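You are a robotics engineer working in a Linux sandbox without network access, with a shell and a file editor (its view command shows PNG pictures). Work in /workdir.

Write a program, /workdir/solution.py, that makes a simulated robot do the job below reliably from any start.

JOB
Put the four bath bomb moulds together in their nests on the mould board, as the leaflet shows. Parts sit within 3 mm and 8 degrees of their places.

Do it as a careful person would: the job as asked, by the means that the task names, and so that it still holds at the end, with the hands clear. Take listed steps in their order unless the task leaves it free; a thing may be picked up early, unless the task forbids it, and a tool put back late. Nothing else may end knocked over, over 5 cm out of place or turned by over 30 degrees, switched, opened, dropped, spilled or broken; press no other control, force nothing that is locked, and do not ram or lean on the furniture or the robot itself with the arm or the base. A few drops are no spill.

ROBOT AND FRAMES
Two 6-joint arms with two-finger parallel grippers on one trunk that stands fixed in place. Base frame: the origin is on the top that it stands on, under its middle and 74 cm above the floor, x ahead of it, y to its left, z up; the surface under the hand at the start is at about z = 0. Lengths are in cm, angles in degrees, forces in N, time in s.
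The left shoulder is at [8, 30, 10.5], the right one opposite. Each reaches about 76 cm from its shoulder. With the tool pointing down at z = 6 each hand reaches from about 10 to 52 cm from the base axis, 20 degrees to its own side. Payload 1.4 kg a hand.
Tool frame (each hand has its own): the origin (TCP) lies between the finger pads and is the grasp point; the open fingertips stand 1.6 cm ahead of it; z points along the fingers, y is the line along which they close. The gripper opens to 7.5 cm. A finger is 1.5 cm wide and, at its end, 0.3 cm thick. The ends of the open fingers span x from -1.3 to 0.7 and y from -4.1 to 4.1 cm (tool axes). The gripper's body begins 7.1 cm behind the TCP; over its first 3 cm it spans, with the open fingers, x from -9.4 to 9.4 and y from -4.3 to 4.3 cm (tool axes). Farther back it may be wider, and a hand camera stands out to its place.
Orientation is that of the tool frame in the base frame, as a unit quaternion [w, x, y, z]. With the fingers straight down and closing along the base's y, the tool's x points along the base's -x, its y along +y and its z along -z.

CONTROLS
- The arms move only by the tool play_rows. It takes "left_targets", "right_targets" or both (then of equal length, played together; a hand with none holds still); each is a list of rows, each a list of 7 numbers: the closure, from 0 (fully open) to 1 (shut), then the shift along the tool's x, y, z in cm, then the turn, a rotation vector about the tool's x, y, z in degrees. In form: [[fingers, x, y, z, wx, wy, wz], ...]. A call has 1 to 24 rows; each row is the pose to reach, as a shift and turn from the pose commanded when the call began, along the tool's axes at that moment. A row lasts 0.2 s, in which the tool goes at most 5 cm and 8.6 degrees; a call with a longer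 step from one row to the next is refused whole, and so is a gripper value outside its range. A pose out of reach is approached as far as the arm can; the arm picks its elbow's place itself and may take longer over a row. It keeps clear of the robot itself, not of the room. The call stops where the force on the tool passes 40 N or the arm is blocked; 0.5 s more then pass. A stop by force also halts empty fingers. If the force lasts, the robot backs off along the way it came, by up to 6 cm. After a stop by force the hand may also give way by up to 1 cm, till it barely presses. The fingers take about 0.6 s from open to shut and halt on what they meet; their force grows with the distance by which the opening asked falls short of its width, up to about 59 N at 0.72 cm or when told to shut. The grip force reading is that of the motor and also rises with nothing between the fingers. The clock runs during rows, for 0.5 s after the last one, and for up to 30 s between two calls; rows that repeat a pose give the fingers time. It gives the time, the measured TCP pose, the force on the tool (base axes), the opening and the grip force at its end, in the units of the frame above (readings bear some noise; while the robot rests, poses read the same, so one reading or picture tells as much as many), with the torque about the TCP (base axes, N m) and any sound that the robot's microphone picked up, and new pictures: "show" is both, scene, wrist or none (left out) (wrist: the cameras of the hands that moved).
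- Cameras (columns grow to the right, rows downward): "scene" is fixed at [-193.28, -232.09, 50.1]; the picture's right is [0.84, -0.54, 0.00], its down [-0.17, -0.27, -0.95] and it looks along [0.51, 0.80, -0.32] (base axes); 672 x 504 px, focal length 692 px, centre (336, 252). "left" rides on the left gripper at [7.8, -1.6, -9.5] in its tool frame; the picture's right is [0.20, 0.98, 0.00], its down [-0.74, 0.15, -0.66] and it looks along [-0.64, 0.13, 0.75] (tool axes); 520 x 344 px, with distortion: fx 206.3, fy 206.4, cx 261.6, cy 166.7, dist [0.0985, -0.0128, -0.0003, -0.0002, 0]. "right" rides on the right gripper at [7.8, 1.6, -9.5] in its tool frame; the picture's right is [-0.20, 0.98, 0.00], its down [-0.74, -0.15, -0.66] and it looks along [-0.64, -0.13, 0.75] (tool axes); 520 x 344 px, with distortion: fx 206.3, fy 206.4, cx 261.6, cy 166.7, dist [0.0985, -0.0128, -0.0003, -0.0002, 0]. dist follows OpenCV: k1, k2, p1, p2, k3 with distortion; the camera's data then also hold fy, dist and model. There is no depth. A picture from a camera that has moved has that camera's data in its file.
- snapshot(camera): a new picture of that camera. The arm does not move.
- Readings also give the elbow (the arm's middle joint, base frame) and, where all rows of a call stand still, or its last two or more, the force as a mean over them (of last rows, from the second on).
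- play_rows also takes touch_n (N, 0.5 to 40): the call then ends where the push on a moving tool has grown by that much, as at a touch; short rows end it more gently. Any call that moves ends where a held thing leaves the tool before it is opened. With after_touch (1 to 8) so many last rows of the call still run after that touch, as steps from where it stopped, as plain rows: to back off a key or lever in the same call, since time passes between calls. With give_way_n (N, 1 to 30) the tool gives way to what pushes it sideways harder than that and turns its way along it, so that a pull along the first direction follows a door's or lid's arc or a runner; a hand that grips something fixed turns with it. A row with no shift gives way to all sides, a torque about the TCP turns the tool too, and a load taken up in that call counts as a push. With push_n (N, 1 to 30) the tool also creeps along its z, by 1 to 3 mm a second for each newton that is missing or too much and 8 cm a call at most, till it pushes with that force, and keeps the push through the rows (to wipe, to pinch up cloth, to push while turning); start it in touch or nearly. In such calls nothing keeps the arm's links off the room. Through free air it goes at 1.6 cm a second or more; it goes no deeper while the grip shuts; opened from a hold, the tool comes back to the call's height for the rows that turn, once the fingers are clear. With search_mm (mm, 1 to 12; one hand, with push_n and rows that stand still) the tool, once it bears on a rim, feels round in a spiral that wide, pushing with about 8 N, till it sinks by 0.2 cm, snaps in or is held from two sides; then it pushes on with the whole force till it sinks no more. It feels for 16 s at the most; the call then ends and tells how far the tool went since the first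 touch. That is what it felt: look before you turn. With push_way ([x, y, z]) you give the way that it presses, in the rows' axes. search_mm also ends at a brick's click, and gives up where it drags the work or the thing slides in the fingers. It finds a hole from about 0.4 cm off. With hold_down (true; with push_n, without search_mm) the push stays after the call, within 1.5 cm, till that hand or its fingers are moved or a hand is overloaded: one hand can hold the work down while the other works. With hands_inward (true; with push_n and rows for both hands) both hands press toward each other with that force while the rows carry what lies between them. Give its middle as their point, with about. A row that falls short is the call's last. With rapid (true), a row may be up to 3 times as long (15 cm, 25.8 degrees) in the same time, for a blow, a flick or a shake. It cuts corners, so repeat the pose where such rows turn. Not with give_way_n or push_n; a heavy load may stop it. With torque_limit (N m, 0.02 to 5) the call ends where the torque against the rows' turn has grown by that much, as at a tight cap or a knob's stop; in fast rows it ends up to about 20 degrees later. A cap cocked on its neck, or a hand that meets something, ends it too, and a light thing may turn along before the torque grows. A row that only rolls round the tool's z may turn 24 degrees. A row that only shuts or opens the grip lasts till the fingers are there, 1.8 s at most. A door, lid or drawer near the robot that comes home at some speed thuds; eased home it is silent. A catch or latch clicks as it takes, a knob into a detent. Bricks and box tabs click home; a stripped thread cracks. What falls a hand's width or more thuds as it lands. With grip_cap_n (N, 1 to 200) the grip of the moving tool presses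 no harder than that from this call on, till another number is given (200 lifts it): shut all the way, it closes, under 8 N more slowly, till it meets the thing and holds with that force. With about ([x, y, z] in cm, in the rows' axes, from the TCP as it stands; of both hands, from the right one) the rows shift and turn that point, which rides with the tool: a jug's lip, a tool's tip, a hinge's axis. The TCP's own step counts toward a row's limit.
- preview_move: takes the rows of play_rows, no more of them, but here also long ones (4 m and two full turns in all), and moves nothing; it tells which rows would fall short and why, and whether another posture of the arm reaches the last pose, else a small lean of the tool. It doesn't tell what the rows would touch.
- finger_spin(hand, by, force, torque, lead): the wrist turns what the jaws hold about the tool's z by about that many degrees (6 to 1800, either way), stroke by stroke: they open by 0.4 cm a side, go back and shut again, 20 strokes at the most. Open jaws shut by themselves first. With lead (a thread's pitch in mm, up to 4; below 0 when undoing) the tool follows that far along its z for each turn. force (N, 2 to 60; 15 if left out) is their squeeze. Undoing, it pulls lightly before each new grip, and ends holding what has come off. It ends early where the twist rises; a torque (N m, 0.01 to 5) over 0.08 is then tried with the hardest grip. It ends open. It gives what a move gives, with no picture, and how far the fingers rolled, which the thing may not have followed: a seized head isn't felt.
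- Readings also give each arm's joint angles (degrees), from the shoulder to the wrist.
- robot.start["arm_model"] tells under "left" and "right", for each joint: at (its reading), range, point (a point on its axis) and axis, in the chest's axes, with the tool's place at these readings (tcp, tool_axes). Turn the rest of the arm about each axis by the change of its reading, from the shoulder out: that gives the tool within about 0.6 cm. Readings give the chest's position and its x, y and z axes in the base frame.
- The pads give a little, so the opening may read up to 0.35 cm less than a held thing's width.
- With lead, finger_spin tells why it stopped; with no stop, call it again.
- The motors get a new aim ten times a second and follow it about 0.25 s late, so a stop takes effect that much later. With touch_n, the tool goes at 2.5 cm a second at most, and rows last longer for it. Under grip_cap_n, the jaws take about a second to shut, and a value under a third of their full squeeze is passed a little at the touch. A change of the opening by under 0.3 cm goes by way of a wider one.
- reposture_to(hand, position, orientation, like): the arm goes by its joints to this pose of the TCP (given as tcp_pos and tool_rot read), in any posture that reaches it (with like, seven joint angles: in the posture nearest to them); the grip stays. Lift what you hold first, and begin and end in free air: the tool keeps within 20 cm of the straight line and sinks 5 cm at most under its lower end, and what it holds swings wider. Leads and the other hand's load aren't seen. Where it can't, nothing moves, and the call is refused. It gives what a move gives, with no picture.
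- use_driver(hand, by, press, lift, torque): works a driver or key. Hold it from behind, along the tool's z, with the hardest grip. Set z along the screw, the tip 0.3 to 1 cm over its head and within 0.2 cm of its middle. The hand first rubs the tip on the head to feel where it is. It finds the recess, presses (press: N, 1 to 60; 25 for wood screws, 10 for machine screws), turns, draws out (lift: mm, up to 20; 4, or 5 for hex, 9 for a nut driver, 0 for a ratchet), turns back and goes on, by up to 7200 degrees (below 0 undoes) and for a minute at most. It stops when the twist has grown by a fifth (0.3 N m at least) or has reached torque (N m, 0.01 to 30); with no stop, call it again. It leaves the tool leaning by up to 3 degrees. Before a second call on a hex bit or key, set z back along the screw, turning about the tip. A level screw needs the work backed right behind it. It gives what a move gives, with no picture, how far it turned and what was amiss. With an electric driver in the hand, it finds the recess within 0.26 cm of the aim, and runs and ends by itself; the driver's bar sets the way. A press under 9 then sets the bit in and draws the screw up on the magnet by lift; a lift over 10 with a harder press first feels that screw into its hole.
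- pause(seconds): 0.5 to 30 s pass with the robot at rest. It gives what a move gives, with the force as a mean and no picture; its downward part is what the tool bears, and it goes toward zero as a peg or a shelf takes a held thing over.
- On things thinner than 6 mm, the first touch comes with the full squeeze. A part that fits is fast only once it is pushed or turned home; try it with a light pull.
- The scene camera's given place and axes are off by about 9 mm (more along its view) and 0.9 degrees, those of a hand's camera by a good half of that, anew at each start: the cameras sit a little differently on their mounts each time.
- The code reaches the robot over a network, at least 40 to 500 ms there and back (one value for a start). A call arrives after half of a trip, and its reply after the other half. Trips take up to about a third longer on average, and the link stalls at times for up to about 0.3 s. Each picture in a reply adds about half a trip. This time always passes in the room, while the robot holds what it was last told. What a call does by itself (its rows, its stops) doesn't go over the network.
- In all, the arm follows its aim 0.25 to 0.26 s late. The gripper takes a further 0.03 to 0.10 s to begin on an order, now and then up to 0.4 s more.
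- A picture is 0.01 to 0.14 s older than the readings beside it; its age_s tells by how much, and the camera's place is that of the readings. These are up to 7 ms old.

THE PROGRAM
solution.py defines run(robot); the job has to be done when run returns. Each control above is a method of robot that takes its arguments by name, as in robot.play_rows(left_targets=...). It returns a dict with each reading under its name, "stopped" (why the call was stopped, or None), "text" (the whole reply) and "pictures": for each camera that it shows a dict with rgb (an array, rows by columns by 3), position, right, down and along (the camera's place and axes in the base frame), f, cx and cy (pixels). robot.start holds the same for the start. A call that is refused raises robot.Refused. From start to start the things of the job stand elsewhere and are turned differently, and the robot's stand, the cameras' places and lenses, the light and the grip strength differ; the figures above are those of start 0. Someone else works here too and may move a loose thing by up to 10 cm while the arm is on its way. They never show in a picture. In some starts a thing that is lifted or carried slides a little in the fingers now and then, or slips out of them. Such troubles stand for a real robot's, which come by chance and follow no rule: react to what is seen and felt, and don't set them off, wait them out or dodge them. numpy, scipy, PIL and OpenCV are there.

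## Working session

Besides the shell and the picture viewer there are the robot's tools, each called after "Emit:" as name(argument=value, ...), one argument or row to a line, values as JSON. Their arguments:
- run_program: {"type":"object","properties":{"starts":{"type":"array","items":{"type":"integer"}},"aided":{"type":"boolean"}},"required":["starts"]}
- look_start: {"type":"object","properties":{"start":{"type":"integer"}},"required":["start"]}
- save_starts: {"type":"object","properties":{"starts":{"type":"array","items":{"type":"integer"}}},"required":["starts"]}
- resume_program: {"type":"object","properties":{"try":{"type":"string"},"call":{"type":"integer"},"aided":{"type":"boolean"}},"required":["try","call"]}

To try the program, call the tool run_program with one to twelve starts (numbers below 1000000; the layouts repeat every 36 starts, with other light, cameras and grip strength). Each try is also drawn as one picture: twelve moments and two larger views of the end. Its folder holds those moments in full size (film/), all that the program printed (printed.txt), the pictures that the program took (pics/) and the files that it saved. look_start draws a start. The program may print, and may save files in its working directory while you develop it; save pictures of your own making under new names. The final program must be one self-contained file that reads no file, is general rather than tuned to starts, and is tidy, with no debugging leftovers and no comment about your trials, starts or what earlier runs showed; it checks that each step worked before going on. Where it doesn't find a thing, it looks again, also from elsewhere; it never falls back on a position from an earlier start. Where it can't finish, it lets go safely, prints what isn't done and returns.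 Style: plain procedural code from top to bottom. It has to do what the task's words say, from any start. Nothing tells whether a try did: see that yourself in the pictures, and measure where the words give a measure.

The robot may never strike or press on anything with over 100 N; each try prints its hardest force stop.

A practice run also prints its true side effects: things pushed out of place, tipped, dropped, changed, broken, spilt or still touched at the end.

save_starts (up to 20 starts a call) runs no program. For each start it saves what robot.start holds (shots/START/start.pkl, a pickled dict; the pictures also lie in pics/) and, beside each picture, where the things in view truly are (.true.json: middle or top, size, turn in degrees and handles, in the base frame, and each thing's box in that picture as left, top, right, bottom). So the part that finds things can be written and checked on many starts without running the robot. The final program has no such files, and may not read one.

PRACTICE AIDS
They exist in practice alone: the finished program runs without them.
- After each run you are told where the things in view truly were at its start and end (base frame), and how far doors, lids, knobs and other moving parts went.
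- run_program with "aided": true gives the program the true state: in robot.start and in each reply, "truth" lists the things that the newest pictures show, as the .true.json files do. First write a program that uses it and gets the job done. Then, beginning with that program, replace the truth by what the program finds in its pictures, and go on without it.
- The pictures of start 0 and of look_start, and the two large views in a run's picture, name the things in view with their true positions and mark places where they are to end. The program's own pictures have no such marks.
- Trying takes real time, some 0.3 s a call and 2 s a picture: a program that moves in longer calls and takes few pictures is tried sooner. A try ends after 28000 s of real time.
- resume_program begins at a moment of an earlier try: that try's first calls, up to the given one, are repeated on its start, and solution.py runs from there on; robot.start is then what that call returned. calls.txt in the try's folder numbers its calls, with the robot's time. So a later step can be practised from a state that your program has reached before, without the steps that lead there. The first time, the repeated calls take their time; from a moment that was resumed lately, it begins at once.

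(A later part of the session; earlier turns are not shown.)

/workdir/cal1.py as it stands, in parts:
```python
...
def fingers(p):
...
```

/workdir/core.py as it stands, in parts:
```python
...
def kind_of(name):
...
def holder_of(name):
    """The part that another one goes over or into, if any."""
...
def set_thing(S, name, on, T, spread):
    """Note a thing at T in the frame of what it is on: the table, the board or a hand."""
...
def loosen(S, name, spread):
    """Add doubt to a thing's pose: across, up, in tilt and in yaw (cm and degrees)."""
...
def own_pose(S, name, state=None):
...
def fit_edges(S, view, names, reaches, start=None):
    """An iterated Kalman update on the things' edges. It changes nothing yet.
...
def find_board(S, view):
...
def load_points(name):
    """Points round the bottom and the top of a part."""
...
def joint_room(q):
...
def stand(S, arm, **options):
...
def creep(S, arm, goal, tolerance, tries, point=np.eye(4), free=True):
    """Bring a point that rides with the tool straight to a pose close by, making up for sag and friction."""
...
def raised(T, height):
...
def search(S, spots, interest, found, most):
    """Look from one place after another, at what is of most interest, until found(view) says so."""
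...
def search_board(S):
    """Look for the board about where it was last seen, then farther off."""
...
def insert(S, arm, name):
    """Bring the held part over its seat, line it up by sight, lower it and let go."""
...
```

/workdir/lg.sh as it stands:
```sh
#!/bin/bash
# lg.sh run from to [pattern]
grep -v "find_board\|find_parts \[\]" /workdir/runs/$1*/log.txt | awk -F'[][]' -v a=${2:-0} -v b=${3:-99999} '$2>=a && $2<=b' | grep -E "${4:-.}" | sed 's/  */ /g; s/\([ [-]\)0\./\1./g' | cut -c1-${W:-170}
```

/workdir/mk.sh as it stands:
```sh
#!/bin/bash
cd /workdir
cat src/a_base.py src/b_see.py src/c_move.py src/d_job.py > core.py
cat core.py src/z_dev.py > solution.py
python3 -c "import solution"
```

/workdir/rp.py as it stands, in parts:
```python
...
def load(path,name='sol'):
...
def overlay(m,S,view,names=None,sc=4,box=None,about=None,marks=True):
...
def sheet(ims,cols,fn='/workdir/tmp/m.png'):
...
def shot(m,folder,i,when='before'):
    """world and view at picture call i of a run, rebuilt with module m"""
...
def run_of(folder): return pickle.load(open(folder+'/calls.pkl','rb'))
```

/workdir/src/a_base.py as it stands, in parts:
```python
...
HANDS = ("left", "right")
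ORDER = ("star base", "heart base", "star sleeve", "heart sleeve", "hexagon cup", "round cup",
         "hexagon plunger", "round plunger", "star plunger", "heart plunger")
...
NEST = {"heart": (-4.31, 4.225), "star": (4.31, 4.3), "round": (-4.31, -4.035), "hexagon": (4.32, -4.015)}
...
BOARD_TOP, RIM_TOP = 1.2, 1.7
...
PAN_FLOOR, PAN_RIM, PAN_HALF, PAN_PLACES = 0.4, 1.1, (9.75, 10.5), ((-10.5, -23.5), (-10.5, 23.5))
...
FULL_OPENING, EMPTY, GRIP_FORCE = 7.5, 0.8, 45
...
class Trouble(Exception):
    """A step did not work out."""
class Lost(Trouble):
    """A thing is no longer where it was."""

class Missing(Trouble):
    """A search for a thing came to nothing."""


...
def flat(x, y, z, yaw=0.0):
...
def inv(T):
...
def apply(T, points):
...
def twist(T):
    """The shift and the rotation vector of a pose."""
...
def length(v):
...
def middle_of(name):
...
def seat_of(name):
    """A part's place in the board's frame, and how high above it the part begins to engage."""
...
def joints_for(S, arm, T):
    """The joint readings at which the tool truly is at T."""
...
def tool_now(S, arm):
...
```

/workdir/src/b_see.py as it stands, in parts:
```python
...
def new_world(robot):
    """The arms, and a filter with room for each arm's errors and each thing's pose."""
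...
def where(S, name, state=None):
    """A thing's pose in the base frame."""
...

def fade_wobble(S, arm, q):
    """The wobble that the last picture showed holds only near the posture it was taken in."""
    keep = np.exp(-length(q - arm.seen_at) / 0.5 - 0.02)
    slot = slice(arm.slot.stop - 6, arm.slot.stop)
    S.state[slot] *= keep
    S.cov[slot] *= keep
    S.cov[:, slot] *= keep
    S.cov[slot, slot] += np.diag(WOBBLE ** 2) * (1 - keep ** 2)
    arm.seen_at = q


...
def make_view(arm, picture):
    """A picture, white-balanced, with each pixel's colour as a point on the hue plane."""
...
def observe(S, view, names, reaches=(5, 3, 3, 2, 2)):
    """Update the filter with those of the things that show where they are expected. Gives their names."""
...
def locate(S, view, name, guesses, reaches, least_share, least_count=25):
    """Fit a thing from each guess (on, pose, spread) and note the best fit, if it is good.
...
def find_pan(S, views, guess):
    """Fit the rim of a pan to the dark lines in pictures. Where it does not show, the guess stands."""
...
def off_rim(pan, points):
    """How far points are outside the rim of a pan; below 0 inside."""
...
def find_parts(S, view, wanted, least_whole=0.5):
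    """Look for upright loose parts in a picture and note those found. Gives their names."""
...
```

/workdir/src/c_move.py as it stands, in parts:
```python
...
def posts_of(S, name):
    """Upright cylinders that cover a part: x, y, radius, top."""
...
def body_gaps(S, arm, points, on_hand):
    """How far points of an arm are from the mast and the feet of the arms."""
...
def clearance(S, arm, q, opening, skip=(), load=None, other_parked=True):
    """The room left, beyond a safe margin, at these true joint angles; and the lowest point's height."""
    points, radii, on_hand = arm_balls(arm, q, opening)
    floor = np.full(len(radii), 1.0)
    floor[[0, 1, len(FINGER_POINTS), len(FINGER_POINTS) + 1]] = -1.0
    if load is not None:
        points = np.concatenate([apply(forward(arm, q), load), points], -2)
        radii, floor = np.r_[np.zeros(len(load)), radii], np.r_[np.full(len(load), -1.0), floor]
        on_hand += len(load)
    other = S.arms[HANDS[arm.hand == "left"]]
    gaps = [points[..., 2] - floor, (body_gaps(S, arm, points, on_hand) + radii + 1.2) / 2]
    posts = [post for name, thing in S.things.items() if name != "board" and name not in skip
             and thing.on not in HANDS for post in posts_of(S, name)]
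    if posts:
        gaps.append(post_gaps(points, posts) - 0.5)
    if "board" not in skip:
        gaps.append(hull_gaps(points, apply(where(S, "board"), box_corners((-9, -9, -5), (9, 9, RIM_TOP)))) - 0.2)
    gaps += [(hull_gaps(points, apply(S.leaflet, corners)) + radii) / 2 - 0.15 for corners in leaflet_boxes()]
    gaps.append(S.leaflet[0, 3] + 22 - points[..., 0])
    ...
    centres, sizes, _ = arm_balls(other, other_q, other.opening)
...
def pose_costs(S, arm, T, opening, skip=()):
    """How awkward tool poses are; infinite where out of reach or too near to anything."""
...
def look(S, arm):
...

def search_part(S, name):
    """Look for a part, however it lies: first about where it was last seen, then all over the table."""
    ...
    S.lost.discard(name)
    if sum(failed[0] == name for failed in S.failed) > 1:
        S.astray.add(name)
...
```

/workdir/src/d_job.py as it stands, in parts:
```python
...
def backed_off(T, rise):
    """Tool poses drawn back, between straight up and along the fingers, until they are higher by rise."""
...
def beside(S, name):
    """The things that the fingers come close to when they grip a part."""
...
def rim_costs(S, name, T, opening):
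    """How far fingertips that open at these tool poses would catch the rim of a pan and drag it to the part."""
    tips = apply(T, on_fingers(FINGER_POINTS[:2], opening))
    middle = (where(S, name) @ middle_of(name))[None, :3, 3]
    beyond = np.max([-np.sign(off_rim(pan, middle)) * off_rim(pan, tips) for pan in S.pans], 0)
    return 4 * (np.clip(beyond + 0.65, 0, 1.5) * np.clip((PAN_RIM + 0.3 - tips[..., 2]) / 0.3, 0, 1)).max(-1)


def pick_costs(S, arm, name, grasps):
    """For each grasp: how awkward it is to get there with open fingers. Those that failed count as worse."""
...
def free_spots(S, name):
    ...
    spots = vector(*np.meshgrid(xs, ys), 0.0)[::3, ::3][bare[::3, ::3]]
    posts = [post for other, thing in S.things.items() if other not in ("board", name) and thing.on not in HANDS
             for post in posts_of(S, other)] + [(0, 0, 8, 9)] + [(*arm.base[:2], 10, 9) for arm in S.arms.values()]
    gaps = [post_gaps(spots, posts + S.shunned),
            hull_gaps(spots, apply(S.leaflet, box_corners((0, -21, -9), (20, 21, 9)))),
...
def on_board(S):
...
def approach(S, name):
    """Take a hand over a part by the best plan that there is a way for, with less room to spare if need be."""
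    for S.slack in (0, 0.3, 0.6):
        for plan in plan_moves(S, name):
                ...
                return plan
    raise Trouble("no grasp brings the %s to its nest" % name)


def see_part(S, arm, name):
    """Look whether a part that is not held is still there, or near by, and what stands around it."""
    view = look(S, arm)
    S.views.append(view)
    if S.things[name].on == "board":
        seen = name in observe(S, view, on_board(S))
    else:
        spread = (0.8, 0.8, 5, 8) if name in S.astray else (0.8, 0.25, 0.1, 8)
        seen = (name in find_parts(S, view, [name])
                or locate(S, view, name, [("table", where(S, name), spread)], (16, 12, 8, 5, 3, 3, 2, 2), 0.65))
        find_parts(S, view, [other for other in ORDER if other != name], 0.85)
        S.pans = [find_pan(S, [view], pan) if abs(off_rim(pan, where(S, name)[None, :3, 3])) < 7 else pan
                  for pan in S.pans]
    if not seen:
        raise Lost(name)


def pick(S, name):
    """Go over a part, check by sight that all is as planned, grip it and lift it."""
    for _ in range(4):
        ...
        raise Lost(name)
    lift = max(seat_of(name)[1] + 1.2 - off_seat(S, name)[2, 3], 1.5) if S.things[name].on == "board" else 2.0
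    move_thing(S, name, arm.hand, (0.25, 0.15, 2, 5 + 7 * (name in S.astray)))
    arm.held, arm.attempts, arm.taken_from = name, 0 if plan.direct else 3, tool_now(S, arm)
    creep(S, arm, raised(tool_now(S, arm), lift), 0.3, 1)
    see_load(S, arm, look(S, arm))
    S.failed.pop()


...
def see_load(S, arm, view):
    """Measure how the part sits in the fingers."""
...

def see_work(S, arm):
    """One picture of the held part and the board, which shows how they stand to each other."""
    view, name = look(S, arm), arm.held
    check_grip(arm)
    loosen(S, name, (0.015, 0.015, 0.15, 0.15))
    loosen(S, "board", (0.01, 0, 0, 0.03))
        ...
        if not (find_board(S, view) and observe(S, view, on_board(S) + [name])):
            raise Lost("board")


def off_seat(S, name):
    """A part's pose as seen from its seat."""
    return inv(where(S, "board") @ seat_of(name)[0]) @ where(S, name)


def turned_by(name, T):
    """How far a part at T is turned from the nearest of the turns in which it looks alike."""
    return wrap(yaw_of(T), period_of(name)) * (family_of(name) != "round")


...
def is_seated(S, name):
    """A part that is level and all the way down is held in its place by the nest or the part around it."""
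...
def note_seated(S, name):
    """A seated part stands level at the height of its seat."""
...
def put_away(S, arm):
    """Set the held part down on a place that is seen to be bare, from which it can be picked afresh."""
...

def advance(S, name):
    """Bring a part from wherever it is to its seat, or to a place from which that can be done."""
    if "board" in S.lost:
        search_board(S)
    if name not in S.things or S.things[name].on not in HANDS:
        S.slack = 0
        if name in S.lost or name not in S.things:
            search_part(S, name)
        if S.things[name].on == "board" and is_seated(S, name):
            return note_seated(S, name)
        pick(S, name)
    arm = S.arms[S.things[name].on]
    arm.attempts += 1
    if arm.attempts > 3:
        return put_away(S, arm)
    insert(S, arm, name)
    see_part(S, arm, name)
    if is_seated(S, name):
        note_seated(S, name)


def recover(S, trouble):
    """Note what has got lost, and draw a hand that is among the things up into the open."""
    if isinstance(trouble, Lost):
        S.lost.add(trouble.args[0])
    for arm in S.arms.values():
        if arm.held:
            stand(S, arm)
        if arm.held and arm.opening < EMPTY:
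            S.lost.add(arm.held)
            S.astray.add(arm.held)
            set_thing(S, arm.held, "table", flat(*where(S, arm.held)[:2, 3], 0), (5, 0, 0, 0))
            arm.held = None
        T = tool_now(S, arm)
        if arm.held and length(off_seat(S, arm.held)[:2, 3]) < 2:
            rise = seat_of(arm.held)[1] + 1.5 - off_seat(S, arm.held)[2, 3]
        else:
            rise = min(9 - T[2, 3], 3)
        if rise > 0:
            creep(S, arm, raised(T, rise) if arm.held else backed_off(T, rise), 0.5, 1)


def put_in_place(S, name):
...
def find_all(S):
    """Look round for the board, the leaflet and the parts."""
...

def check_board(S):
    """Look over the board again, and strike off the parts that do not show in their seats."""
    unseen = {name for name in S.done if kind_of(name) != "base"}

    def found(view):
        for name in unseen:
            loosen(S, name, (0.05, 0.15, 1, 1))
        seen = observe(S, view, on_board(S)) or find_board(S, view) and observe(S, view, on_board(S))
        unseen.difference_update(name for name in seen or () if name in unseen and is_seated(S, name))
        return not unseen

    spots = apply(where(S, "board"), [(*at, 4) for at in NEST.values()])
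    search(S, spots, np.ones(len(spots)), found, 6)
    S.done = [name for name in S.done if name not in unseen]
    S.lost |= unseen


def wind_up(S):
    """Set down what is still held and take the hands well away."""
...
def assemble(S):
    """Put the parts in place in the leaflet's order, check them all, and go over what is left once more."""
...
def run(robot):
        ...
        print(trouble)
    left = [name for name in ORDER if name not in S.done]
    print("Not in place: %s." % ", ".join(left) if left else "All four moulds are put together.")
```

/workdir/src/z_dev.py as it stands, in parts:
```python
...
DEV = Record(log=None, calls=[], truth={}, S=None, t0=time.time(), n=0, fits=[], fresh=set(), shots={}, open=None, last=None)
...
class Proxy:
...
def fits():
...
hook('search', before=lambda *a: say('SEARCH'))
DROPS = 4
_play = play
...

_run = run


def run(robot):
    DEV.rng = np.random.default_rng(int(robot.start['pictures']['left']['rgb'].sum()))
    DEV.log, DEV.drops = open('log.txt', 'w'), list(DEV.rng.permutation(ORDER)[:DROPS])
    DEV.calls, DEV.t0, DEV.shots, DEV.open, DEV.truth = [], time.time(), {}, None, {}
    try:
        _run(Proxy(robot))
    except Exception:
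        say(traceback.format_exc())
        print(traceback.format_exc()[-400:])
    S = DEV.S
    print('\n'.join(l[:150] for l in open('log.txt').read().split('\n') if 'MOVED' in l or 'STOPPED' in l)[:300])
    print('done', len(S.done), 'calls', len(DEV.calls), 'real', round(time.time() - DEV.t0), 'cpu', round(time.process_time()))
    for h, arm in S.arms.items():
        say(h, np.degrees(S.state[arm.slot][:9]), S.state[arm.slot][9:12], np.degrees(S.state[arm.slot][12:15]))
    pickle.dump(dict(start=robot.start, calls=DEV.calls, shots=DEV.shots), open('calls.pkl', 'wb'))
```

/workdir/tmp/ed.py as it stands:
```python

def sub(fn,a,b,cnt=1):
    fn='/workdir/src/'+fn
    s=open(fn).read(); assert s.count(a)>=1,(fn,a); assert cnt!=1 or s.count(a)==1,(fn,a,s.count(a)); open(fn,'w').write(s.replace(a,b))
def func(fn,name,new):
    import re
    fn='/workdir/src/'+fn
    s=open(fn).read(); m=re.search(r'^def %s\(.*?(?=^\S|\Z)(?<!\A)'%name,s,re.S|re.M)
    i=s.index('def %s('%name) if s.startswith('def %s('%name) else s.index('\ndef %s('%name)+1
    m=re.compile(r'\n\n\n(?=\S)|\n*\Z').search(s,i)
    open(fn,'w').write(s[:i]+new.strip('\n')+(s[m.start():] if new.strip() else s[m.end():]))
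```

```bash
cd /workdir; export OMP_NUM_THREADS=1 OPENBLAS_NUM_THREADS=1; cat > tmp/p103.py <<'EOF'
from ed import *
func('c_move.py','post_gaps','''
def posts_but(S, skip):
    """The cylinders of all parts that are neither held nor skipped."""
    return [post for name, thing in S.things.items() if name != "board" and name not in skip
            and thing.on not in HANDS for post in posts_of(S, name)]


def post_gaps(points, posts):
    x, y, radius, top = np.reshape(posts, (-1, 4)).T
    out = np.hypot(points[..., :1] - x, points[..., 1:2] - y) - radius
    up = points[..., 2:] - top
    gaps = np.hypot(np.maximum(out, 0), np.maximum(up, 0)) + np.minimum(np.maximum(out, up), 0)
    return gaps.min(-1, initial=99)
''')
sub('c_move.py','''    gaps = [points[..., 2] - floor, (body_gaps(S, arm, points, on_hand) + radii + 1.2) / 2]
    posts = [post for name, thing in S.things.items() if name != "board" and name not in skip
             and thing.on not in HANDS for post in posts_of(S, name)]
    if posts:
        gaps.append(post_gaps(points, posts) - 0.5)
''','''    gaps = [points[..., 2] - floor, (body_gaps(S, arm, points, on_hand) + radii + 1.2) / 2,
            post_gaps(points, posts_but(S, skip)) - 0.5]
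''')
sub('d_job.py','''    posts = [post for other, thing in S.things.items() if other not in ("board", name) and thing.on not in HANDS
             for post in posts_of(S, other)] + [(0, 0, 8, 9)] + [(*arm.base[:2], 10, 9) for arm in S.arms.values()]
''','''    posts = posts_but(S, [name]) + [(0, 0, 8, 9)] + [(*arm.base[:2], 10, 9) for arm in S.arms.values()]
''')
sub('c_move.py','sum(failed[0] == name for failed in S.failed) > 1','failures_of(S, name) > 1')
sub('c_move.py','''def search_part(S, name):''','''def failures_of(S, name):
    return sum(failed[0] == name for failed in S.failed)


def search_part(S, name):''')
sub('d_job.py','for S.slack in (0, 0.3, 0.6):','for S.slack in (0, 0.3, 0.6)[min(failures_of(S, name) // 3, 2):]:')
func('d_job.py','pick_costs','''
def screened(S, arm, name, T):
    """At which of these tool poses other parts stand between the camera and a part."""
    middle = centre_of(S, name)
    sight = middle + np.linspace(0.15, 0.9, 12)[:, None] * ((T @ arm.mount)[:, None, :3, 3] - middle)
    return post_gaps(sight, posts_but(S, beside(S, name))).min(1) < 0


def pick_costs(S, arm, name, grasps):
    """For each grasp: how awkward it is to get there with open fingers. Those that failed count as worse."""
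    T, skip = where(S, name) @ grasps.poses, beside(S, name)
    over = backed_off(T, grasps.depth + 2.5)
    costs = (grasps.costs + rim_costs(S, name, T, grasps.openings) + pose_costs(S, arm, T, grasps.openings, skip)
             + 0.5 * pose_costs(S, arm, over, grasps.openings, skip))
    if name in S.astray:
        costs += (T[:, 2, 1] / 0.25) ** 2 + 5 * screened(S, arm, name, over)
    for failed_name, hand, G in S.failed:
        if (failed_name, hand) == (name, arm.hand):
            costs += 2 * (abs(grasps.poses - G).max((1, 2)) < 0.2)
    return np.where(T[:, 2, 2] < -0.55, costs, np.inf)
''')
sub('d_job.py','''    middle = (where(S, name) @ middle_of(name))[None, :3, 3]
    beyond = np.max([-np.sign(off_rim(pan, middle)) * off_rim(pan, tips) for pan in S.pans], 0)
''','''    beyond = np.max([-np.sign(off_rim(pan, [centre_of(S, name)])) * off_rim(pan, tips) for pan in S.pans], 0)
''')
sub('b_see.py','''def fade_wobble(''','''def centre_of(S, name):
    return (where(S, name) @ middle_of(name))[:3, 3]


def fade_wobble(''')
func('d_job.py','see_part','''
def see_part(S, arm, name):
    """Look whether a part that is not held is still there, or near by, and what stands around it."""
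    view = look(S, arm)
    S.views.append(view)
    if S.things[name].on == "board":
        seen = name in observe(S, view, on_board(S))
    else:
        guess = ("table", where(S, name), (0.8, 0.8, 5, 8) if name in S.astray else (0.8, 0.25, 0.1, 8))
        seen = (name in find_parts(S, view, [name])
                or locate(S, view, name, [guess], (16, 12, 8, 5, 3, 3, 2, 2), 0.65)
                or locate(S, view, name, [guess], (8, 5, 3, 3, 2, 2), 0.7))
        find_parts(S, view, [other for other in ORDER if other != name], 0.85)
        S.pans = [find_pan(S, [view], pan) if abs(off_rim(pan, [centre_of(S, name)])) < 7 else pan for pan in S.pans]
    if not seen:
        raise Lost(name)
''')
# a dead end is given up sooner, after one fresh look
sub('d_job.py','''    raise Trouble("no grasp brings the %s to its nest" % name)''','''    S.lost.add(name)
    raise Impasse("no grasp brings the %s to its nest" % name)''')
sub('a_base.py','''class Missing(Trouble):
    """A search for a thing came to nothing."""''','''class Impasse(Trouble):
    """A search for a thing, or for a grasp on it, came to nothing."""''')
sub('c_move.py','Missing','Impasse',0)
sub('d_job.py','Missing','Impasse',0)
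sub('z_dev.py','''    try:
        _run(Proxy(robot))
''','''    try:
        if RESUME:
            resume(robot, *RESUME)
        else:
            _run(Proxy(robot))
''')
sub('z_dev.py','''_run = run
''','''_run = run
RESUME = None


def resume(robot, folder, call, astray):
    D = pickle.load(open('/workdir/runs/%s/calls.pkl' % folder, 'rb'))
    S = new_world(Record(start=D['start']))
    S.robot, DEV.start = Proxy(robot), D['start']
    shots = D['shots']
    d = shots[call]['after']
    S.things = {n: Record(**t) for n, t in d['things'].items()}
    S.state, S.cov, S.done, S.leaflet = d['state'], d['cov'], d['done'], d['leaflet']
    S.astray, S.lost, S.failed = set(d.get('astray', ())) | set(astray), set(d.get('lost', ())), d.get('failed', [])
    for k in sorted(shots):
        if k <= call and shots[k]['by'] in ('sweep', 'study_board', 'search', 'see_part'):
            arm, p = S.arms[shots[k]['hand']], D['calls'][k - 1][2]['pictures'][shots[k]['hand']]
            vars(arm).update(shots[k]['before']['arms'][arm.hand], mount=d['arms'][arm.hand]['mount'])
            S.views.append(make_view(arm, dict(p, rgb=cv2.imdecode(p['rgb'], 1))))
    for h, arm in S.arms.items():
        vars(arm).update(d['arms'][h])
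    S.pans = d.get('pans') or [find_pan(S, S.views[:16], S.leaflet @ flat(*at, 0)) for at in PAN_PLACES]
    assemble(S)
    print('left', [name for name in ORDER if name not in S.done])
''')
sub('z_dev.py',"dict(start=robot.start, calls","dict(start=getattr(DEV, 'start', robot.start), calls")
sub('z_dev.py',"np.random.default_rng(int(robot.start['pictures']['left']['rgb'].sum()))","np.random.default_rng(1 if RESUME else SEED + int(robot.start['pictures']['left']['rgb'].sum()))")
sub('z_dev.py',"DROPS = 4","DROPS, SEED = 0, 0")
sub('z_dev.py',"RESUME = None","RESUME = ('021_start57', 319, ['round plunger'])")
EOF
cd tmp && python3 p103.py && cd .. && ./mk.sh; python3 tmp/eg.py | sed 's/array//g; s/np.float64//g; s/  */ /g' | grep slack; sed -n 315,322p runs/021_start57/calls.txt | cut -c1-200
```

```text
 slack 0 18 1.1s [('right', (15.8), 'end', ([ 44., 14., 5., 47., -11., -0.])), ('right', (15.8), 'end', ([ 45., 15., 4., 45., -26., -0.]))] 18
 slack 0.3 20 1.2s [('right', (15.5), 'end', ([ 44., 14., 5., 47., -11., -0.])), ('right', (15.6), 'end', ([ 45., 15., 4., 45., -26., -0.]))] 20
 slack 0.6 21 1.2s [('right', (15.3), 'end', ([ 44., 14., 5., 47., -11., -0.])), ('right', (15.4), 'end', ([41., 14., 5., 49., 4., -0.]))] 21
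 slack 0 2 2.4s [('left', (17.3), 'end', ([-60., 54., 6., 12., 25., -17.])), ('left', (18.0), 'end', ([-60., 54., 6., 12., 25., -17.]))] 2
 slack 0.3 4 2.4s [('left', (16.8), 'end', ([-60., 54., 6., 12., 25., -17.])), ('left', (17.7), 'end', ([-60., 54., 6., 12., 25., -17.]))] 4
 slack 0.6 4 2.5s [('left', (16.5), 'end', ([-60., 54., 6., 12., 25., -17.])), ('left', (17.4), 'end', ([-60., 54., 6., 12., 25., -17.]))] 4
 slack 0 11 1.5s [('right', (18.5), 'end', ([ 54., 41., 6., -5., 29., -20.])), ('left', (18.7), 'end', ([-49., 36., 6., 97., 29., -20.]))] 11
 slack 0.3 21 1.6s [('left', (12.9), 'side', ([-46., 33., 3., -6., 31., 1.])), ('left', (13.7), 'side', ([-46., 33., 3., -6., 31., 1.]))] 19
 slack 0.6 29 1.7s [('left', (10.4), 'side', ([-46., 33., 3., -6., 46., 1.])), ('left', (10.6), 'side', ([-46., 33., 3., -6., 39., 1.]))] 23
315 623.7 s play_rows
316 624.7 s play_rows
317 628.8 s play_rows
318 632.6 s play_rows
319 633.6 s play_rows
320 667.5 s play_rows
```

Emit:
resume_program(
  try="021_start57",
  call=319,
  aided=true,
)

```text
start 57: the program ran to its end; ended at 2097 s after 487 calls; force stops 0; side effects: none; picture: runs/022_start57/film.png
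truly, at the start (base frame, cm): mould board middle [33.4, -19.0, 0.9], turned -90.0 degrees; heart mould base middle [12.3, -1.6, 0.7], turned -29.0 degrees; heart mould sleeve middle [11.7, -52.3, 2.2], turned 159.0 degrees; star mould base middle [37.2, -61.9, 0.7], turned -138.0 degrees; star mould sleeve middle [27.6, 19.6, 2.2], turned -115.0 degrees; star mould plunger middle [30.7, 10.1, 3.1], turned 138.0 degrees; round mould plunger middle [19.7, -39.5, 2.7], turned 170.0 degrees; hexagon mould cup middle [38.0, -49.3, 2.6], turned -75.0 degrees; hexagon mould plunger middle [25.1, 1.7, 3.1], turned -94.0 degrees; blue hose plug middle [37.2, 31.5, 4.5], turned -90.0 degrees; red hose plug middle [37.2, 26.0, 4.5], turned -90.0 degrees; blue air hose middle [27.6, 35.5, 1.5]; blue hose plug middle [37.2, 39.5, 4.5], turned -90.0 degrees; red air hose middle [24.1, 35.0, 1.1]; red hose plug middle [37.2, 44.0, 4.5], turned -90.0 degrees; yellow hose plug middle [37.2, 48.5, 4.5], turned -90.0 degrees
truly, at the end (base frame, cm): mould board middle [33.4, -19.0, 0.9], turned -90.0 degrees; heart mould sleeve middle [37.6, -14.6, 3.4], turned -91.0 degrees; heart mould plunger middle [19.6, -13.2, 2.7], turned 164.0 degrees; star mould sleeve middle [37.8, -23.5, 3.4], turned -162.0 degrees; star mould plunger middle [30.7, 10.1, 3.1], turned 138.0 degrees; round mould plunger middle [29.2, -14.8, 3.9], turned -142.0 degrees; hexagon mould cup middle [29.3, -23.3, 3.4], turned -30.0 degrees; red air hose middle [24.1, 35.0, 1.1]; plunger pan middle [32.4, -42.5, 0.6], turned -90.0 degrees; blue hose plug middle [37.2, 31.5, 4.5], turned -90.0 degrees; bath bomb press middle [47.1, 48.0, 14.4], turned -90.0 degrees; red hose plug middle [37.2, 26.0, 4.5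], turned -90.0 degrees
round plunger: lost sight of the round plunger
round plunger: the round plunger is not to be seen
round plunger: the round plunger is not to be seen
round plunger: the round plunger is not to be seen
round plunger: the round plunger is not to be seen
round plunger: the round plunger is not to be seen
left ['round plunger', 'star plunger', 'heart plunger']
[14] MOVED round mould cup [29.4, -14.6, 3.4] 44.0 -> [27.4, -8.6, 3.5] 13.0 106
done 7 calls 487 real 1606 cpu 186
```

```bash
cd /workdir; export OMP_NUM_THREADS=1 OPENBLAS_NUM_THREADS=1; W=200 ./lg.sh 022_start57 0 60 | grep -v "find_parts" | head -40; cat > tmp/v.py <<'EOF'
# v.py run name box scale calls...
import sys; sys.path.insert(0,'/workdir')
import core as m, rp, numpy as np, glob, cv2
F=glob.glob('/workdir/runs/'+sys.argv[1]+'*')[0]; n=sys.argv[2]; box=int(sys.argv[3]); sc=int(sys.argv[4]); D=rp.run_of(F); ims=[]
a=sys.argv[5:]
ks=[k for k in sorted(D['shots']) if int(a[0].split('-')[0])<=k<=int(a[0].split('-')[1])] if '-' in a[0] else list(map(int,a))
for k in ks[:12]:
    S,v=rp.shot(m,F,k,'after'); im=rp.overlay(m,S,v,[n],sc,box if n in S.things else None,n).copy()
    cv2.putText(im,str(k),(5,20),0,.7,(255,0,0),2); ims.append(im)
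rp.sheet(ims,min(len(ims),3))
EOF
rm -f tmp/m.png; python3 tmp/v.py 022_start57 'round plunger' 0 1 1-30
```

```text
[4] PLAN round plunger left cost 17.34 slack 0 polar [-60.26 54.12 5.95 12.11 24.66 -16.71] theta 90 direct False
[7] obs err [-1.99 -.71 4.36 -. ] s1 roup 82/63
[13] load round plunger w 1.71 s4 roup 83/49 | s4 roup 95/41 | s4 roup 70/67
[13] RELEASE 10.222165347931009 (array([16.16, 3.59, 2.48]), 90, array([-67.58, 27.41, 5.41, 37.92, -. , -3.47]))
[14] MOVED round mould cup [29.4, -14.6, 3.4] 44.0 -> [27.4, -8.6, 3.5] 13.0 106
[15] load round plunger w 1.71 s1 roup 107/80 | s6 roup 107/70
[16] carry h 1.01 miss [-.03 .08 -.04] F [-.3, -.5, .4] 
[18] carry h -.01 miss [. .1 .14] F [.0, -.4, 2.6] push
[23] PLAN round plunger left cost 3.53 slack 0 polar [-60.02 25.4 3. -59.91 35. .32] theta 55 direct False
[25] PLAN round plunger left cost 6.44 slack 0 polar [-58.81 25.16 1.67 -62.85 38.29 .63] theta 69 direct False
[28] obs err [-1.3 -2.38 4. -. ] s2 roup 143/80
[34] load round plunger w 2.34 s0 roup 60/85 | s0 roup 57/85
[34] RELEASE 2.074893655758012 (array([17.01, 14.1 , .95]), 21, array([-51.7 , 18.83, 5.63, -68.7 , -46.97, -.25]))
[37] carry h -.42 miss [-.13 .05 .08] F [.2, -.8, .0] 
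[39] carry h -.86 miss [.15 .64 .84] F [-.5, -.4, 2.9] push
[49] PLAN round plunger right cost .07 slack 0 polar [ 75.77 46. 5.96 -15.77 14. . ] theta 14 direct True
[51] PLAN round plunger right cost .14 slack 0 polar [ 75.27 49.72 6.33 -15.28 20.99 .03] theta 21 direct True
[54] obs err [-.08 .44 .3 -. ] s7 roup 146/74
```

View /workdir/tmp/m.png

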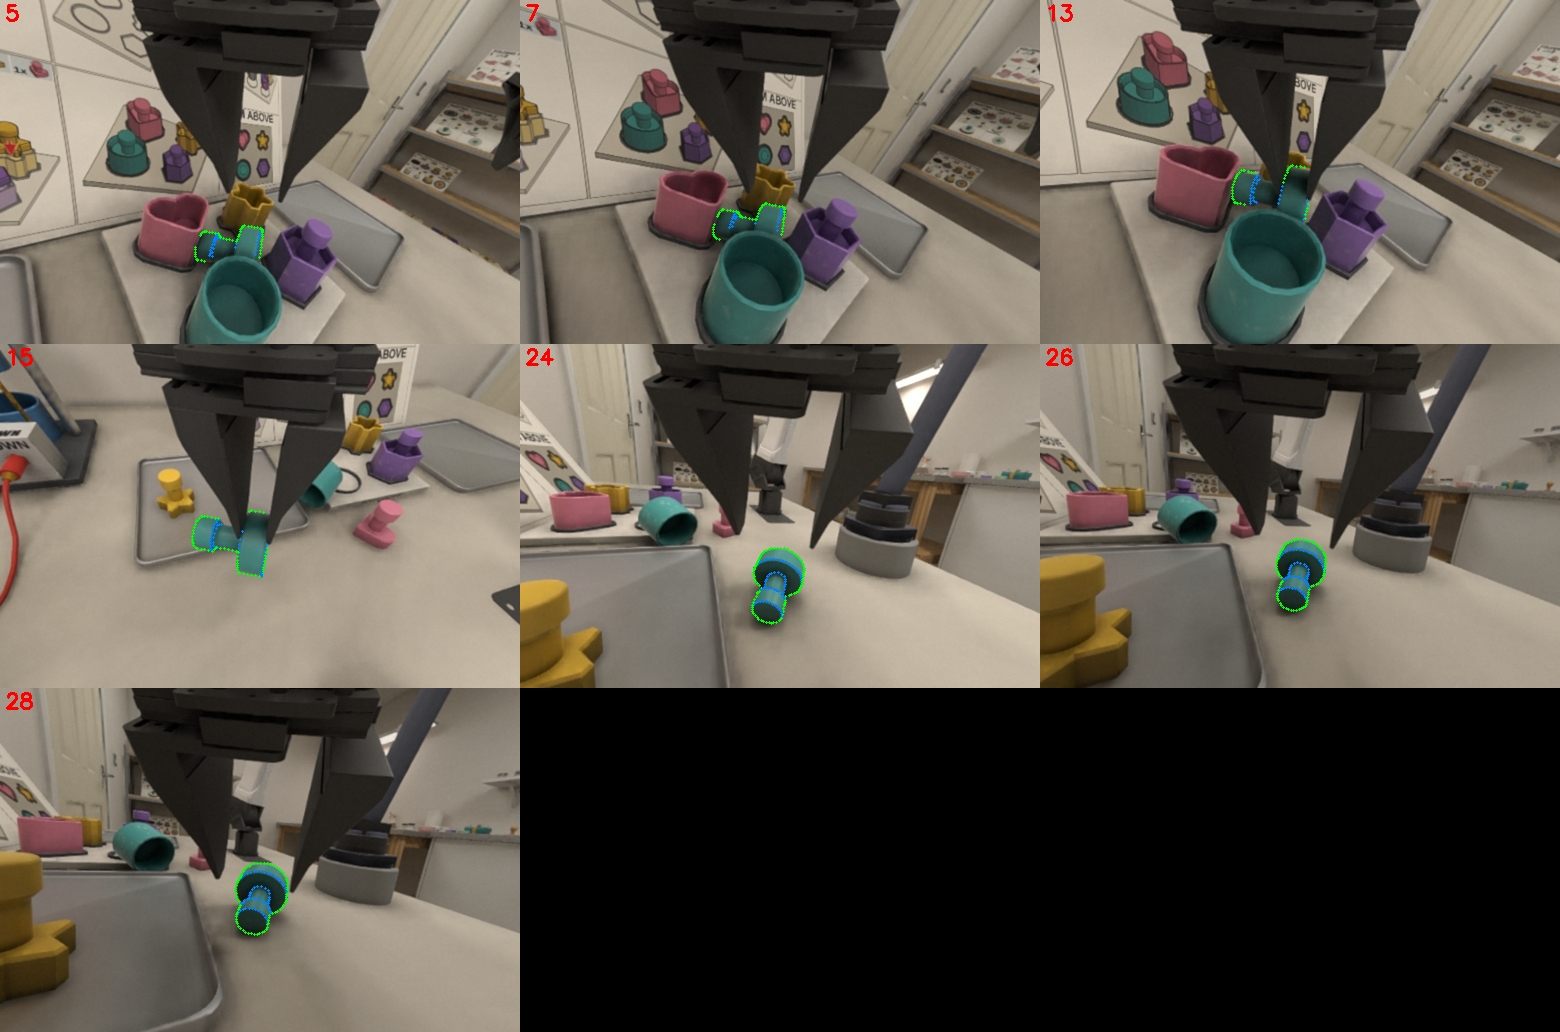

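```bash
cd /workdir; export OMP_NUM_THREADS=1 OPENBLAS_NUM_THREADS=1; cat > tmp/hs.py <<'EOF'
import sys; sys.path.insert(0,'/workdir')
import core as m, rp, numpy as np, glob, collections
st=collections.defaultdict(list)
for F in sorted(glob.glob('runs/01[7-9]_*')+glob.glob('runs/02*')):
    D=rp.run_of(F); ks=sorted(D['shots'])
    for j,k in enumerate(ks):
        sh=D['shots'][k]
        if sh['by']!='see_work': continue
        idx=0 if D['shots'][ks[j-1]]['by']!='see_work' else 1 if D['shots'][ks[j-2]]['by']!='see_work' else 2
        if idx>1: continue
        S,v=rp.shot(m,F,k,'after'); n=v.arm.held; h=n and m.holder_of(n)
        if not h: continue
        c,s=m.fit_edges(S,v,[h],(5,3,3,2,2)).fits[h]
        st[m.kind_of(h),idx].append((c,s))
        if s<.62 or c<40: print(F,k,idx,h,c,round(s,2))
for k in sorted(st): a=np.array(st[k]); print(k,len(a),np.percentile(a[:,0],[0,5,50]),np.percentile(a[:,1],[0,2,10,50]).round(2))
EOF
python3 tmp/hs.py; W=200 ./lg.sh 022_start57 60 130 | grep -v "find_parts" | head -30
```

```text
runs/017_start14 116 1 star base 27 0.85
runs/017_start14 147 1 heart base 25 1.0
runs/017_start25 136 0 star base 39 0.74
runs/017_start25 138 1 star base 18 0.94
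runs/017_start25 166 1 heart base 25 0.68
runs/017_start8 114 1 star base 28 0.89
runs/017_start8 152 1 heart base 23 0.87
runs/017_start9 126 1 star base 38 0.92
runs/017_start9 157 1 heart base 0 0.0
runs/018_start37 127 1 star base 33 0.91
runs/018_start37 153 0 heart base 37 1.0
runs/018_start37 155 1 heart base 17 0.29
runs/018_start42 142 1 star base 36 0.94
runs/018_start42 295 0 round cup 38 0.74
runs/018_start49 148 1 star base 36 0.97
runs/018_start49 179 1 heart base 23 0.91
runs/018_start72 113 1 star base 36 0.92
runs/019_start40 115 1 star base 37 0.92
runs/019_start40 166 1 heart base 28 0.89
runs/019_start46 113 1 star base 27 0.96
runs/019_start46 160 1 heart base 27 0.93
runs/019_start63 155 1 star base 35 0.91
runs/019_start63 191 1 heart base 30 0.83
runs/019_start65 147 0 heart base 36 0.86
runs/019_start65 149 1 heart base 21 0.81
runs/019_start68 114 1 star base 37 0.95
runs/019_start68 165 1 heart base 38 0.95
runs/019_start71 127 1 star base 33 0.97
runs/019_start71 159 1 heart base 27 0.85
runs/020_start41 140 1 star base 28 0.86
runs/020_start41 330 0 heart sleeve 64 0.53
runs/020_start43 144 1 star base 33 0.88
runs/020_start43 173 1 heart base 31 0.94
runs/020_start47 141 1 star base 10 1.0
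runs/020_start47 169 1 heart base 28 0.93
runs/020_start48 179 1 heart base 17 0.94
runs/020_start51 108 1 star base 35 0.91
runs/020_start51 140 1 heart base 34 0.82
runs/020_start52 133 1 star base 33 0.88
runs/020_start52 157 0 heart base 39 0.9
runs/020_start52 159 1 heart base 25 0.88
runs/020_start54 124 1 star base 32 0.88
runs/020_start54 159 1 heart base 19 0.74
runs/020_start55 151 1 star base 27 0.96
runs/020_start55 181 1 heart base 34 0.85
runs/020_start67 115 1 star base 30 0.97
runs/020_start67 150 1 heart base 37 0.97
runs/021_start56 118 1 star base 29 1.0
runs/021_start57 117 1 star base 31 0.84
runs/021_start57 175 1 heart base 36 0.97
runs/021_start59 185 1 star base 39 0.97
runs/021_start59 219 1 heart base 23 0.83
runs/021_start60 116 1 star base 33 1.0
runs/021_start64 228 1 star base 14 0.86
runs/021_start64 262 1 heart base 31 0.9
runs/022_start57 63 0 round cup 60 0.17
runs/022_start57 65 1 round cup 53 0.21
('base', 0) 57 [36. 39. 58.] [0.72 0.75 0.85 0.92]
('base', 1) 57 [ 0.  16.4 31. ] [0.   0.34 0.83 0.91]
('cup', 0) 56 [38. 55. 60.] [0.17 0.63 0.77 0.88]
('cup', 1) 56 [49. 50. 54.] [0.21 0.65 0.75 0.86]
('sleeve', 0) 54 [41.   51.65 68.  ] [0.53 0.64 0.74 0.85]
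('sleeve', 1) 54 [46. 48. 56.] [0.67 0.69 0.73 0.84]
[61] load round plunger w 2.34 s0 roup 123/80 | s0 roup 124/81
[63] obs err [-.01 .06 -.02 -. ] rel [ . -.01 6.98 1.59 -.43] s9 board 76/93 rouc 60/16 stas 106/72 hexp 64/84 heas 39/58 hexc 37/70 roup 124/84 | s8 board 76/92 rouc 60/15 stas 106/75 hexp 64/82 heas
[64] carry h 4.25 miss [ .06 -.15 .05] F [-.4, 1.1, .5] 
[65] obs err [-.02 -.03 .03 -. ] rel [ .19 .01 4.23 .49 -.26] s6 board 98/94 rouc 53/15 stas 102/80 hexp 81/72 heas 38/50 hexc 51/80 roup 122/80 | s5 board 99/93 rouc 54/14 stas 102/80 hexp 79/79 heas
[67] carry h 3.38 miss [ .04 -.01 .08] F [.6, -.2, .8] 
[68] obs err [-.08 -.04 -.11 -. ] rel [ .03 -. 3.29 .47 -.27] s6 board 97/95 rouc 50/20 stas 100/83 hexp 80/75 heas 35/60 hexc 56/87 roup 123/83 | s5 board 97/94 rouc 52/15 stas 100/82 hexp 79/73 heas
[69] carry h 2.58 miss [ .02 -.01 .13] F [1.0, .2, -.1] push
[70] carry h 1.71 miss [-.06 . .03] F [.1, .4, -.2] push
[71] carry h .83 miss [ .01 .04 -.04] F [.6, -.3, .2] push
[72] carry h -.02 miss [-.04 -.05 -.07] F [.0, .6, .2] push
[73] obs err [ .04 -.07 -.01 -. ] rel [ .15 -.14 .09 .34 -.28] s7 board 103/91 rouc 78/15 stas 93/89 hexp 82/75 heas 30/96 hexc 67/88 roup 78/85 | s3 board 105/95 rouc 77/14 stas 93/87 hexp 83/72 heas
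[77] obs err [ .04 .03 1.49 -. ] rel [ .15 -.14 .09 .34 -.28] s6 board 106/92 rouc 84/19 stas 107/82 hexp 81/76 heas 62/69 hexc 69/81 roup 103/33 | s5 board 107/92 rouc 84/15 stas 107/81 hexp 76/80 he
[77] TROUBLE Lost('round plunger') 3 ['put_in_place', 'advance', 'see_part']
[77] SEARCH
[80] stray [28.84 -6.74 2. ] reach 32 area 37 whole .96
[82] stray [27.33 -8.77 2. ] reach 22 area 32 whole .82
[84] stray [28.43 -6.91 2. ] reach 22 area 40 whole 1.00
[86] stray [27.02 -8. 2. ] reach 24 area 38 whole .73
[89] stray [28.89 -8.45 2. ] reach 24 area 34 whole .67
[89] STANCE False False s0 roup 128/8 | s0 roup 73/19 | s6 roup 148/21 truth {'centre': [29.2, -14.8, 3.9], 'yaw': -142.0, 'tilt': 0}
[91] stray [30.26 -7.74 2. ] reach 38 area 33 whole .90
[93] stray [28.12 -8.22 2. ] reach 21 area 34 whole .70
[96] stray [27.67 -5.85 2. ] reach 24 area 37 whole .75
[98] stray [27.02 -7.97 2. ] reach 24 area 37 whole .73
[101] stray [28.78 -8.17 2. ] reach 25 area 25 whole .69
[101] STANCE False False s0 roup 140/11 | s1 roup 118/13 | s0 roup 83/12 truth {'centre': [29.2, -14.8, 3.9], 'yaw': -142.0, 'tilt': 0}
[103] stray [28.62 -8.51 2. ] reach 28 area 34 whole .79
[105] stray [29.75 -9.11 2. ] reach 23 area 19 whole .58
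[107] stray [29.96 -7.63 2. ] reach 31 area 33 whole .93
[114] stray [28.2 -8.29 2. ] reach 36 area 22 whole .72
```

```bash
cd /workdir; export OMP_NUM_THREADS=1 OPENBLAS_NUM_THREADS=1; grep -c lift_clear src/d_job.py; cat > tmp/p104.py <<'EOF'
from ed import *
sub('d_job.py','''    lift = max(seat_of(name)[1] + 1.2 - off_seat(S, name)[2, 3], 1.5) if S.things[name].on == "board" else 2.0
''','')
sub('d_job.py','''    creep(S, arm, raised(tool_now(S, arm), lift), 0.3, 1)
    see_load(S, arm, look(S, arm))
    S.failed.pop()
''','''    lift_clear(S, arm)
    see_load(S, arm, look(S, arm))
    S.failed.pop()
    return arm


def lift_clear(S, arm):
    """Raise the held part straight up until it is clear of all around it, as far as the joints allow."""
    ends = raised(tool_now(S, arm), np.arange(0, 9, 0.5))
    points = apply(ends @ own_pose(S, arm.held), load_points(arm.held))
    gaps = np.minimum(post_gaps(points, posts_but(S, ())), points[..., 2] - RIM_TOP).min(1)
    beyond = joint_room(joints_for(S, arm, ends)) < -rad(1)
    creep(S, arm, ends[np.argmax(np.minimum(gaps, 0.9) - 9 * beyond)], 0.3, 1)
''')
sub('d_job.py','"""Go over a part, check by sight that all is as planned, grip it and lift it."""','"""Go over a part, check by sight that all is as planned, grip it and lift it. Gives the arm."""')
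sub('d_job.py','''            raise Lost("board")
''','''            raise Lost("board")
    return view


def check_holder(S, view, name):
    """Make sure that what a part goes over or into still stands in its seat."""
    holder = holder_of(name)
    if holder:
        count, share = fit_edges(S, view, [holder], (5, 3, 3, 2, 2)).fits[holder]
        if count >= 30 and share < 0.4:
            raise Lost(holder)
''')
sub('d_job.py','''        see_work(S, arm)
        change = twist(inv(board) @ where(S, "board"))
        if length(change[:3]) < 1.5 and length(change[3:]) < rad(8):
            return
''','''        view = see_work(S, arm)
        change = twist(inv(board) @ where(S, "board"))
        if length(change[:3]) < 1.5 and length(change[3:]) < rad(8):
            return check_holder(S, view, name)
''')
func('d_job.py','advance','''
def advance(S, name):
    """Bring a part from wherever it is to its seat or to a better place, or first put away what is held."""
    if "board" in S.lost:
        search_board(S)
    arm = next((arm for arm in S.arms.values() if arm.held), None)
    if arm is None:
        S.slack = 0
        if name in S.lost or name not in S.things:
            search_part(S, name)
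        if S.things[name].on == "board" and is_seated(S, name):
            return note_seated(S, name)
        arm = pick(S, name)
    arm.attempts += 1
    if arm.attempts > 3 or arm.held != name:
        return put_away(S, arm)
    insert(S, arm, name)
    see_part(S, arm, name)
    if is_seated(S, name):
        note_seated(S, name)


def note_lost(S, names):
    S.lost.update(names)
    S.done = [name for name in S.done if name not in names]
''')
func('d_job.py','recover','''
def recover(S, trouble):
    """Note what has got lost, and draw a hand that is among the things up into the open."""
    if isinstance(trouble, Lost):
        note_lost(S, trouble.args)
    for arm in S.arms.values():
        if arm.held:
            stand(S, arm)
        if arm.held and arm.opening < EMPTY:
            note_lost(S, [arm.held])
            S.astray.add(arm.held)
            set_thing(S, arm.held, "table", flat(*where(S, arm.held)[:2, 3], 0), (5, 0, 0, 0))
            arm.held = None
        T = tool_now(S, arm)
        if arm.held:
            lift_clear(S, arm)
        elif T[2, 3] < 9:
            creep(S, arm, backed_off(T, min(9 - T[2, 3], 3)), 0.5, 1)
    if isinstance(trouble, Impasse) and S.done and "board" not in S.lost:
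        check_board(S)
''')
func('d_job.py','put_in_place','')
func('d_job.py','check_board','''
def check_board(S):
    """Look over the board again, and strike off the parts that do not show in their seats."""
    unseen = set(S.done) - {holder_of(name) for name in S.done if kind_of(name) == "sleeve"}

    def found(view):
        for name in unseen:
            loosen(S, name, (0.05, 0.15, 1, 1))
        seen = observe(S, view, on_board(S)) or find_board(S, view) and observe(S, view, on_board(S))
        unseen.difference_update(name for name in seen or () if name in unseen and is_seated(S, name))
        return not unseen

    spots = apply(where(S, "board"), [(*at, 4) for at in NEST.values()])
    search(S, spots, np.ones(len(spots)), found, 6)
    note_lost(S, unseen)
''')
func('d_job.py','assemble','''
def left_to_do(S):
    return [name for name in ORDER if name not in S.done]


def assemble(S):
    """Put the parts in place in the leaflet's order, going back to any that is found to have left its place."""
    patience = dict.fromkeys(ORDER, 28)
    while left_to_do(S) and patience[left_to_do(S)[0]] > 0:
        name = left_to_do(S)[0]
        patience[name] -= 1
        try:
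            advance(S, name)
            if not left_to_do(S):
                check_board(S)
        except Trouble as trouble:
            print("%s: %s" % (name, "lost sight of the %s" % trouble if isinstance(trouble, Lost) else trouble))
            patience[name] -= 6 * isinstance(trouble, Impasse)
            with suppress(Trouble):
                recover(S, trouble)
    wind_up(S)
''')
sub('d_job.py','''    left = [name for name in ORDER if name not in S.done]
''','''    left = left_to_do(S)
''')
EOF
cd tmp && python3 p104.py && cd .. && ./mk.sh; sed -n '/^# -* the job/,$p' src/d_job.py | head -150
```

```text
0
# ---------------------------------------------------------------- the job

def advance(S, name):
    """Bring a part from wherever it is to its seat or to a better place, or first put away what is held."""
    if "board" in S.lost:
        search_board(S)
    arm = next((arm for arm in S.arms.values() if arm.held), None)
    if arm is None:
        S.slack = 0
        if name in S.lost or name not in S.things:
            search_part(S, name)
        if S.things[name].on == "board" and is_seated(S, name):
            return note_seated(S, name)
        arm = pick(S, name)
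    arm.attempts += 1
    if arm.attempts > 3 or arm.held != name:
        return put_away(S, arm)
    insert(S, arm, name)
    see_part(S, arm, name)
    if is_seated(S, name):
        note_seated(S, name)


def note_lost(S, names):
    S.lost.update(names)
    S.done = [name for name in S.done if name not in names]


def recover(S, trouble):
    """Note what has got lost, and draw a hand that is among the things up into the open."""
    if isinstance(trouble, Lost):
        note_lost(S, trouble.args)
    for arm in S.arms.values():
        if arm.held:
            stand(S, arm)
        if arm.held and arm.opening < EMPTY:
            note_lost(S, [arm.held])
            S.astray.add(arm.held)
            set_thing(S, arm.held, "table", flat(*where(S, arm.held)[:2, 3], 0), (5, 0, 0, 0))
            arm.held = None
        T = tool_now(S, arm)
        if arm.held:
            lift_clear(S, arm)
        elif T[2, 3] < 9:
            creep(S, arm, backed_off(T, min(9 - T[2, 3], 3)), 0.5, 1)
    if isinstance(trouble, Impasse) and S.done and "board" not in S.lost:
        check_board(S)


def find_all(S):
    """Look round for the board, the leaflet and the parts."""
    survey(S)
    study_board(S)
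    for view in S.views:
        find_parts(S, view, ORDER, 0.85)
    if not all(name in S.things for name in ORDER):
        search_parts(S)
    find_leaflet(S)
    S.pans = [find_pan(S, S.views, S.leaflet @ flat(*at, 0)) for at in PAN_PLACES]


def check_board(S):
    """Look over the board again, and strike off the parts that do not show in their seats."""
    unseen = set(S.done) - {holder_of(name) for name in S.done if kind_of(name) == "sleeve"}

    def found(view):
        for name in unseen:
            loosen(S, name, (0.05, 0.15, 1, 1))
        seen = observe(S, view, on_board(S)) or find_board(S, view) and observe(S, view, on_board(S))
        unseen.difference_update(name for name in seen or () if name in unseen and is_seated(S, name))
        return not unseen

    spots = apply(where(S, "board"), [(*at, 4) for at in NEST.values()])
    search(S, spots, np.ones(len(spots)), found, 6)
    note_lost(S, unseen)


def wind_up(S):
    """Set down what is still held and take the hands well away."""
    ways = ((0, put_away), (0.3, put_away), (0.3, put_back), (0.6, put_back))
    for arm, (S.slack, set_down) in product(S.arms.values(), ways):
        with suppress(Trouble):
            if arm.held:
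                arm.attempts += 3
                set_down(S, arm)
            park(S, arm)


def left_to_do(S):
    return [name for name in ORDER if name not in S.done]


def assemble(S):
    """Put the parts in place in the leaflet's order, going back to any that is found to have left its place."""
    patience = dict.fromkeys(ORDER, 28)
    while left_to_do(S) and patience[left_to_do(S)[0]] > 0:
        name = left_to_do(S)[0]
        patience[name] -= 1
        try:
            advance(S, name)
            if not left_to_do(S):
                check_board(S)
        except Trouble as trouble:
            print("%s: %s" % (name, "lost sight of the %s" % trouble if isinstance(trouble, Lost) else trouble))
            patience[name] -= 6 * isinstance(trouble, Impasse)
            with suppress(Trouble):
                recover(S, trouble)
    wind_up(S)


def run(robot):
    S = new_world(robot)
    try:
        find_all(S)
        assemble(S)
    except Trouble as trouble:
        print(trouble)
    left = left_to_do(S)
    print("Not in place: %s." % ", ".join(left) if left else "All four moulds are put together.")
```

```bash
cd /workdir; cat > tmp/p105.py <<'EOF'
from ed import *
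sub('d_job.py','''                recover(S, trouble)
    wind_up(S)
''','''                recover(S, trouble)
''')
sub('d_job.py','''        find_all(S)
        assemble(S)
    except Trouble as trouble:
        print(trouble)
''','''        find_all(S)
        try:
            assemble(S)
        finally:
            wind_up(S)
    except Trouble as trouble:
        print(trouble)
''')
sub('z_dev.py','''    assemble(S)
''','''    assemble(S)
    wind_up(S)
''')
EOF
cd tmp && python3 p105.py && cd .. && ./mk.sh
```

```text
(no output)
```

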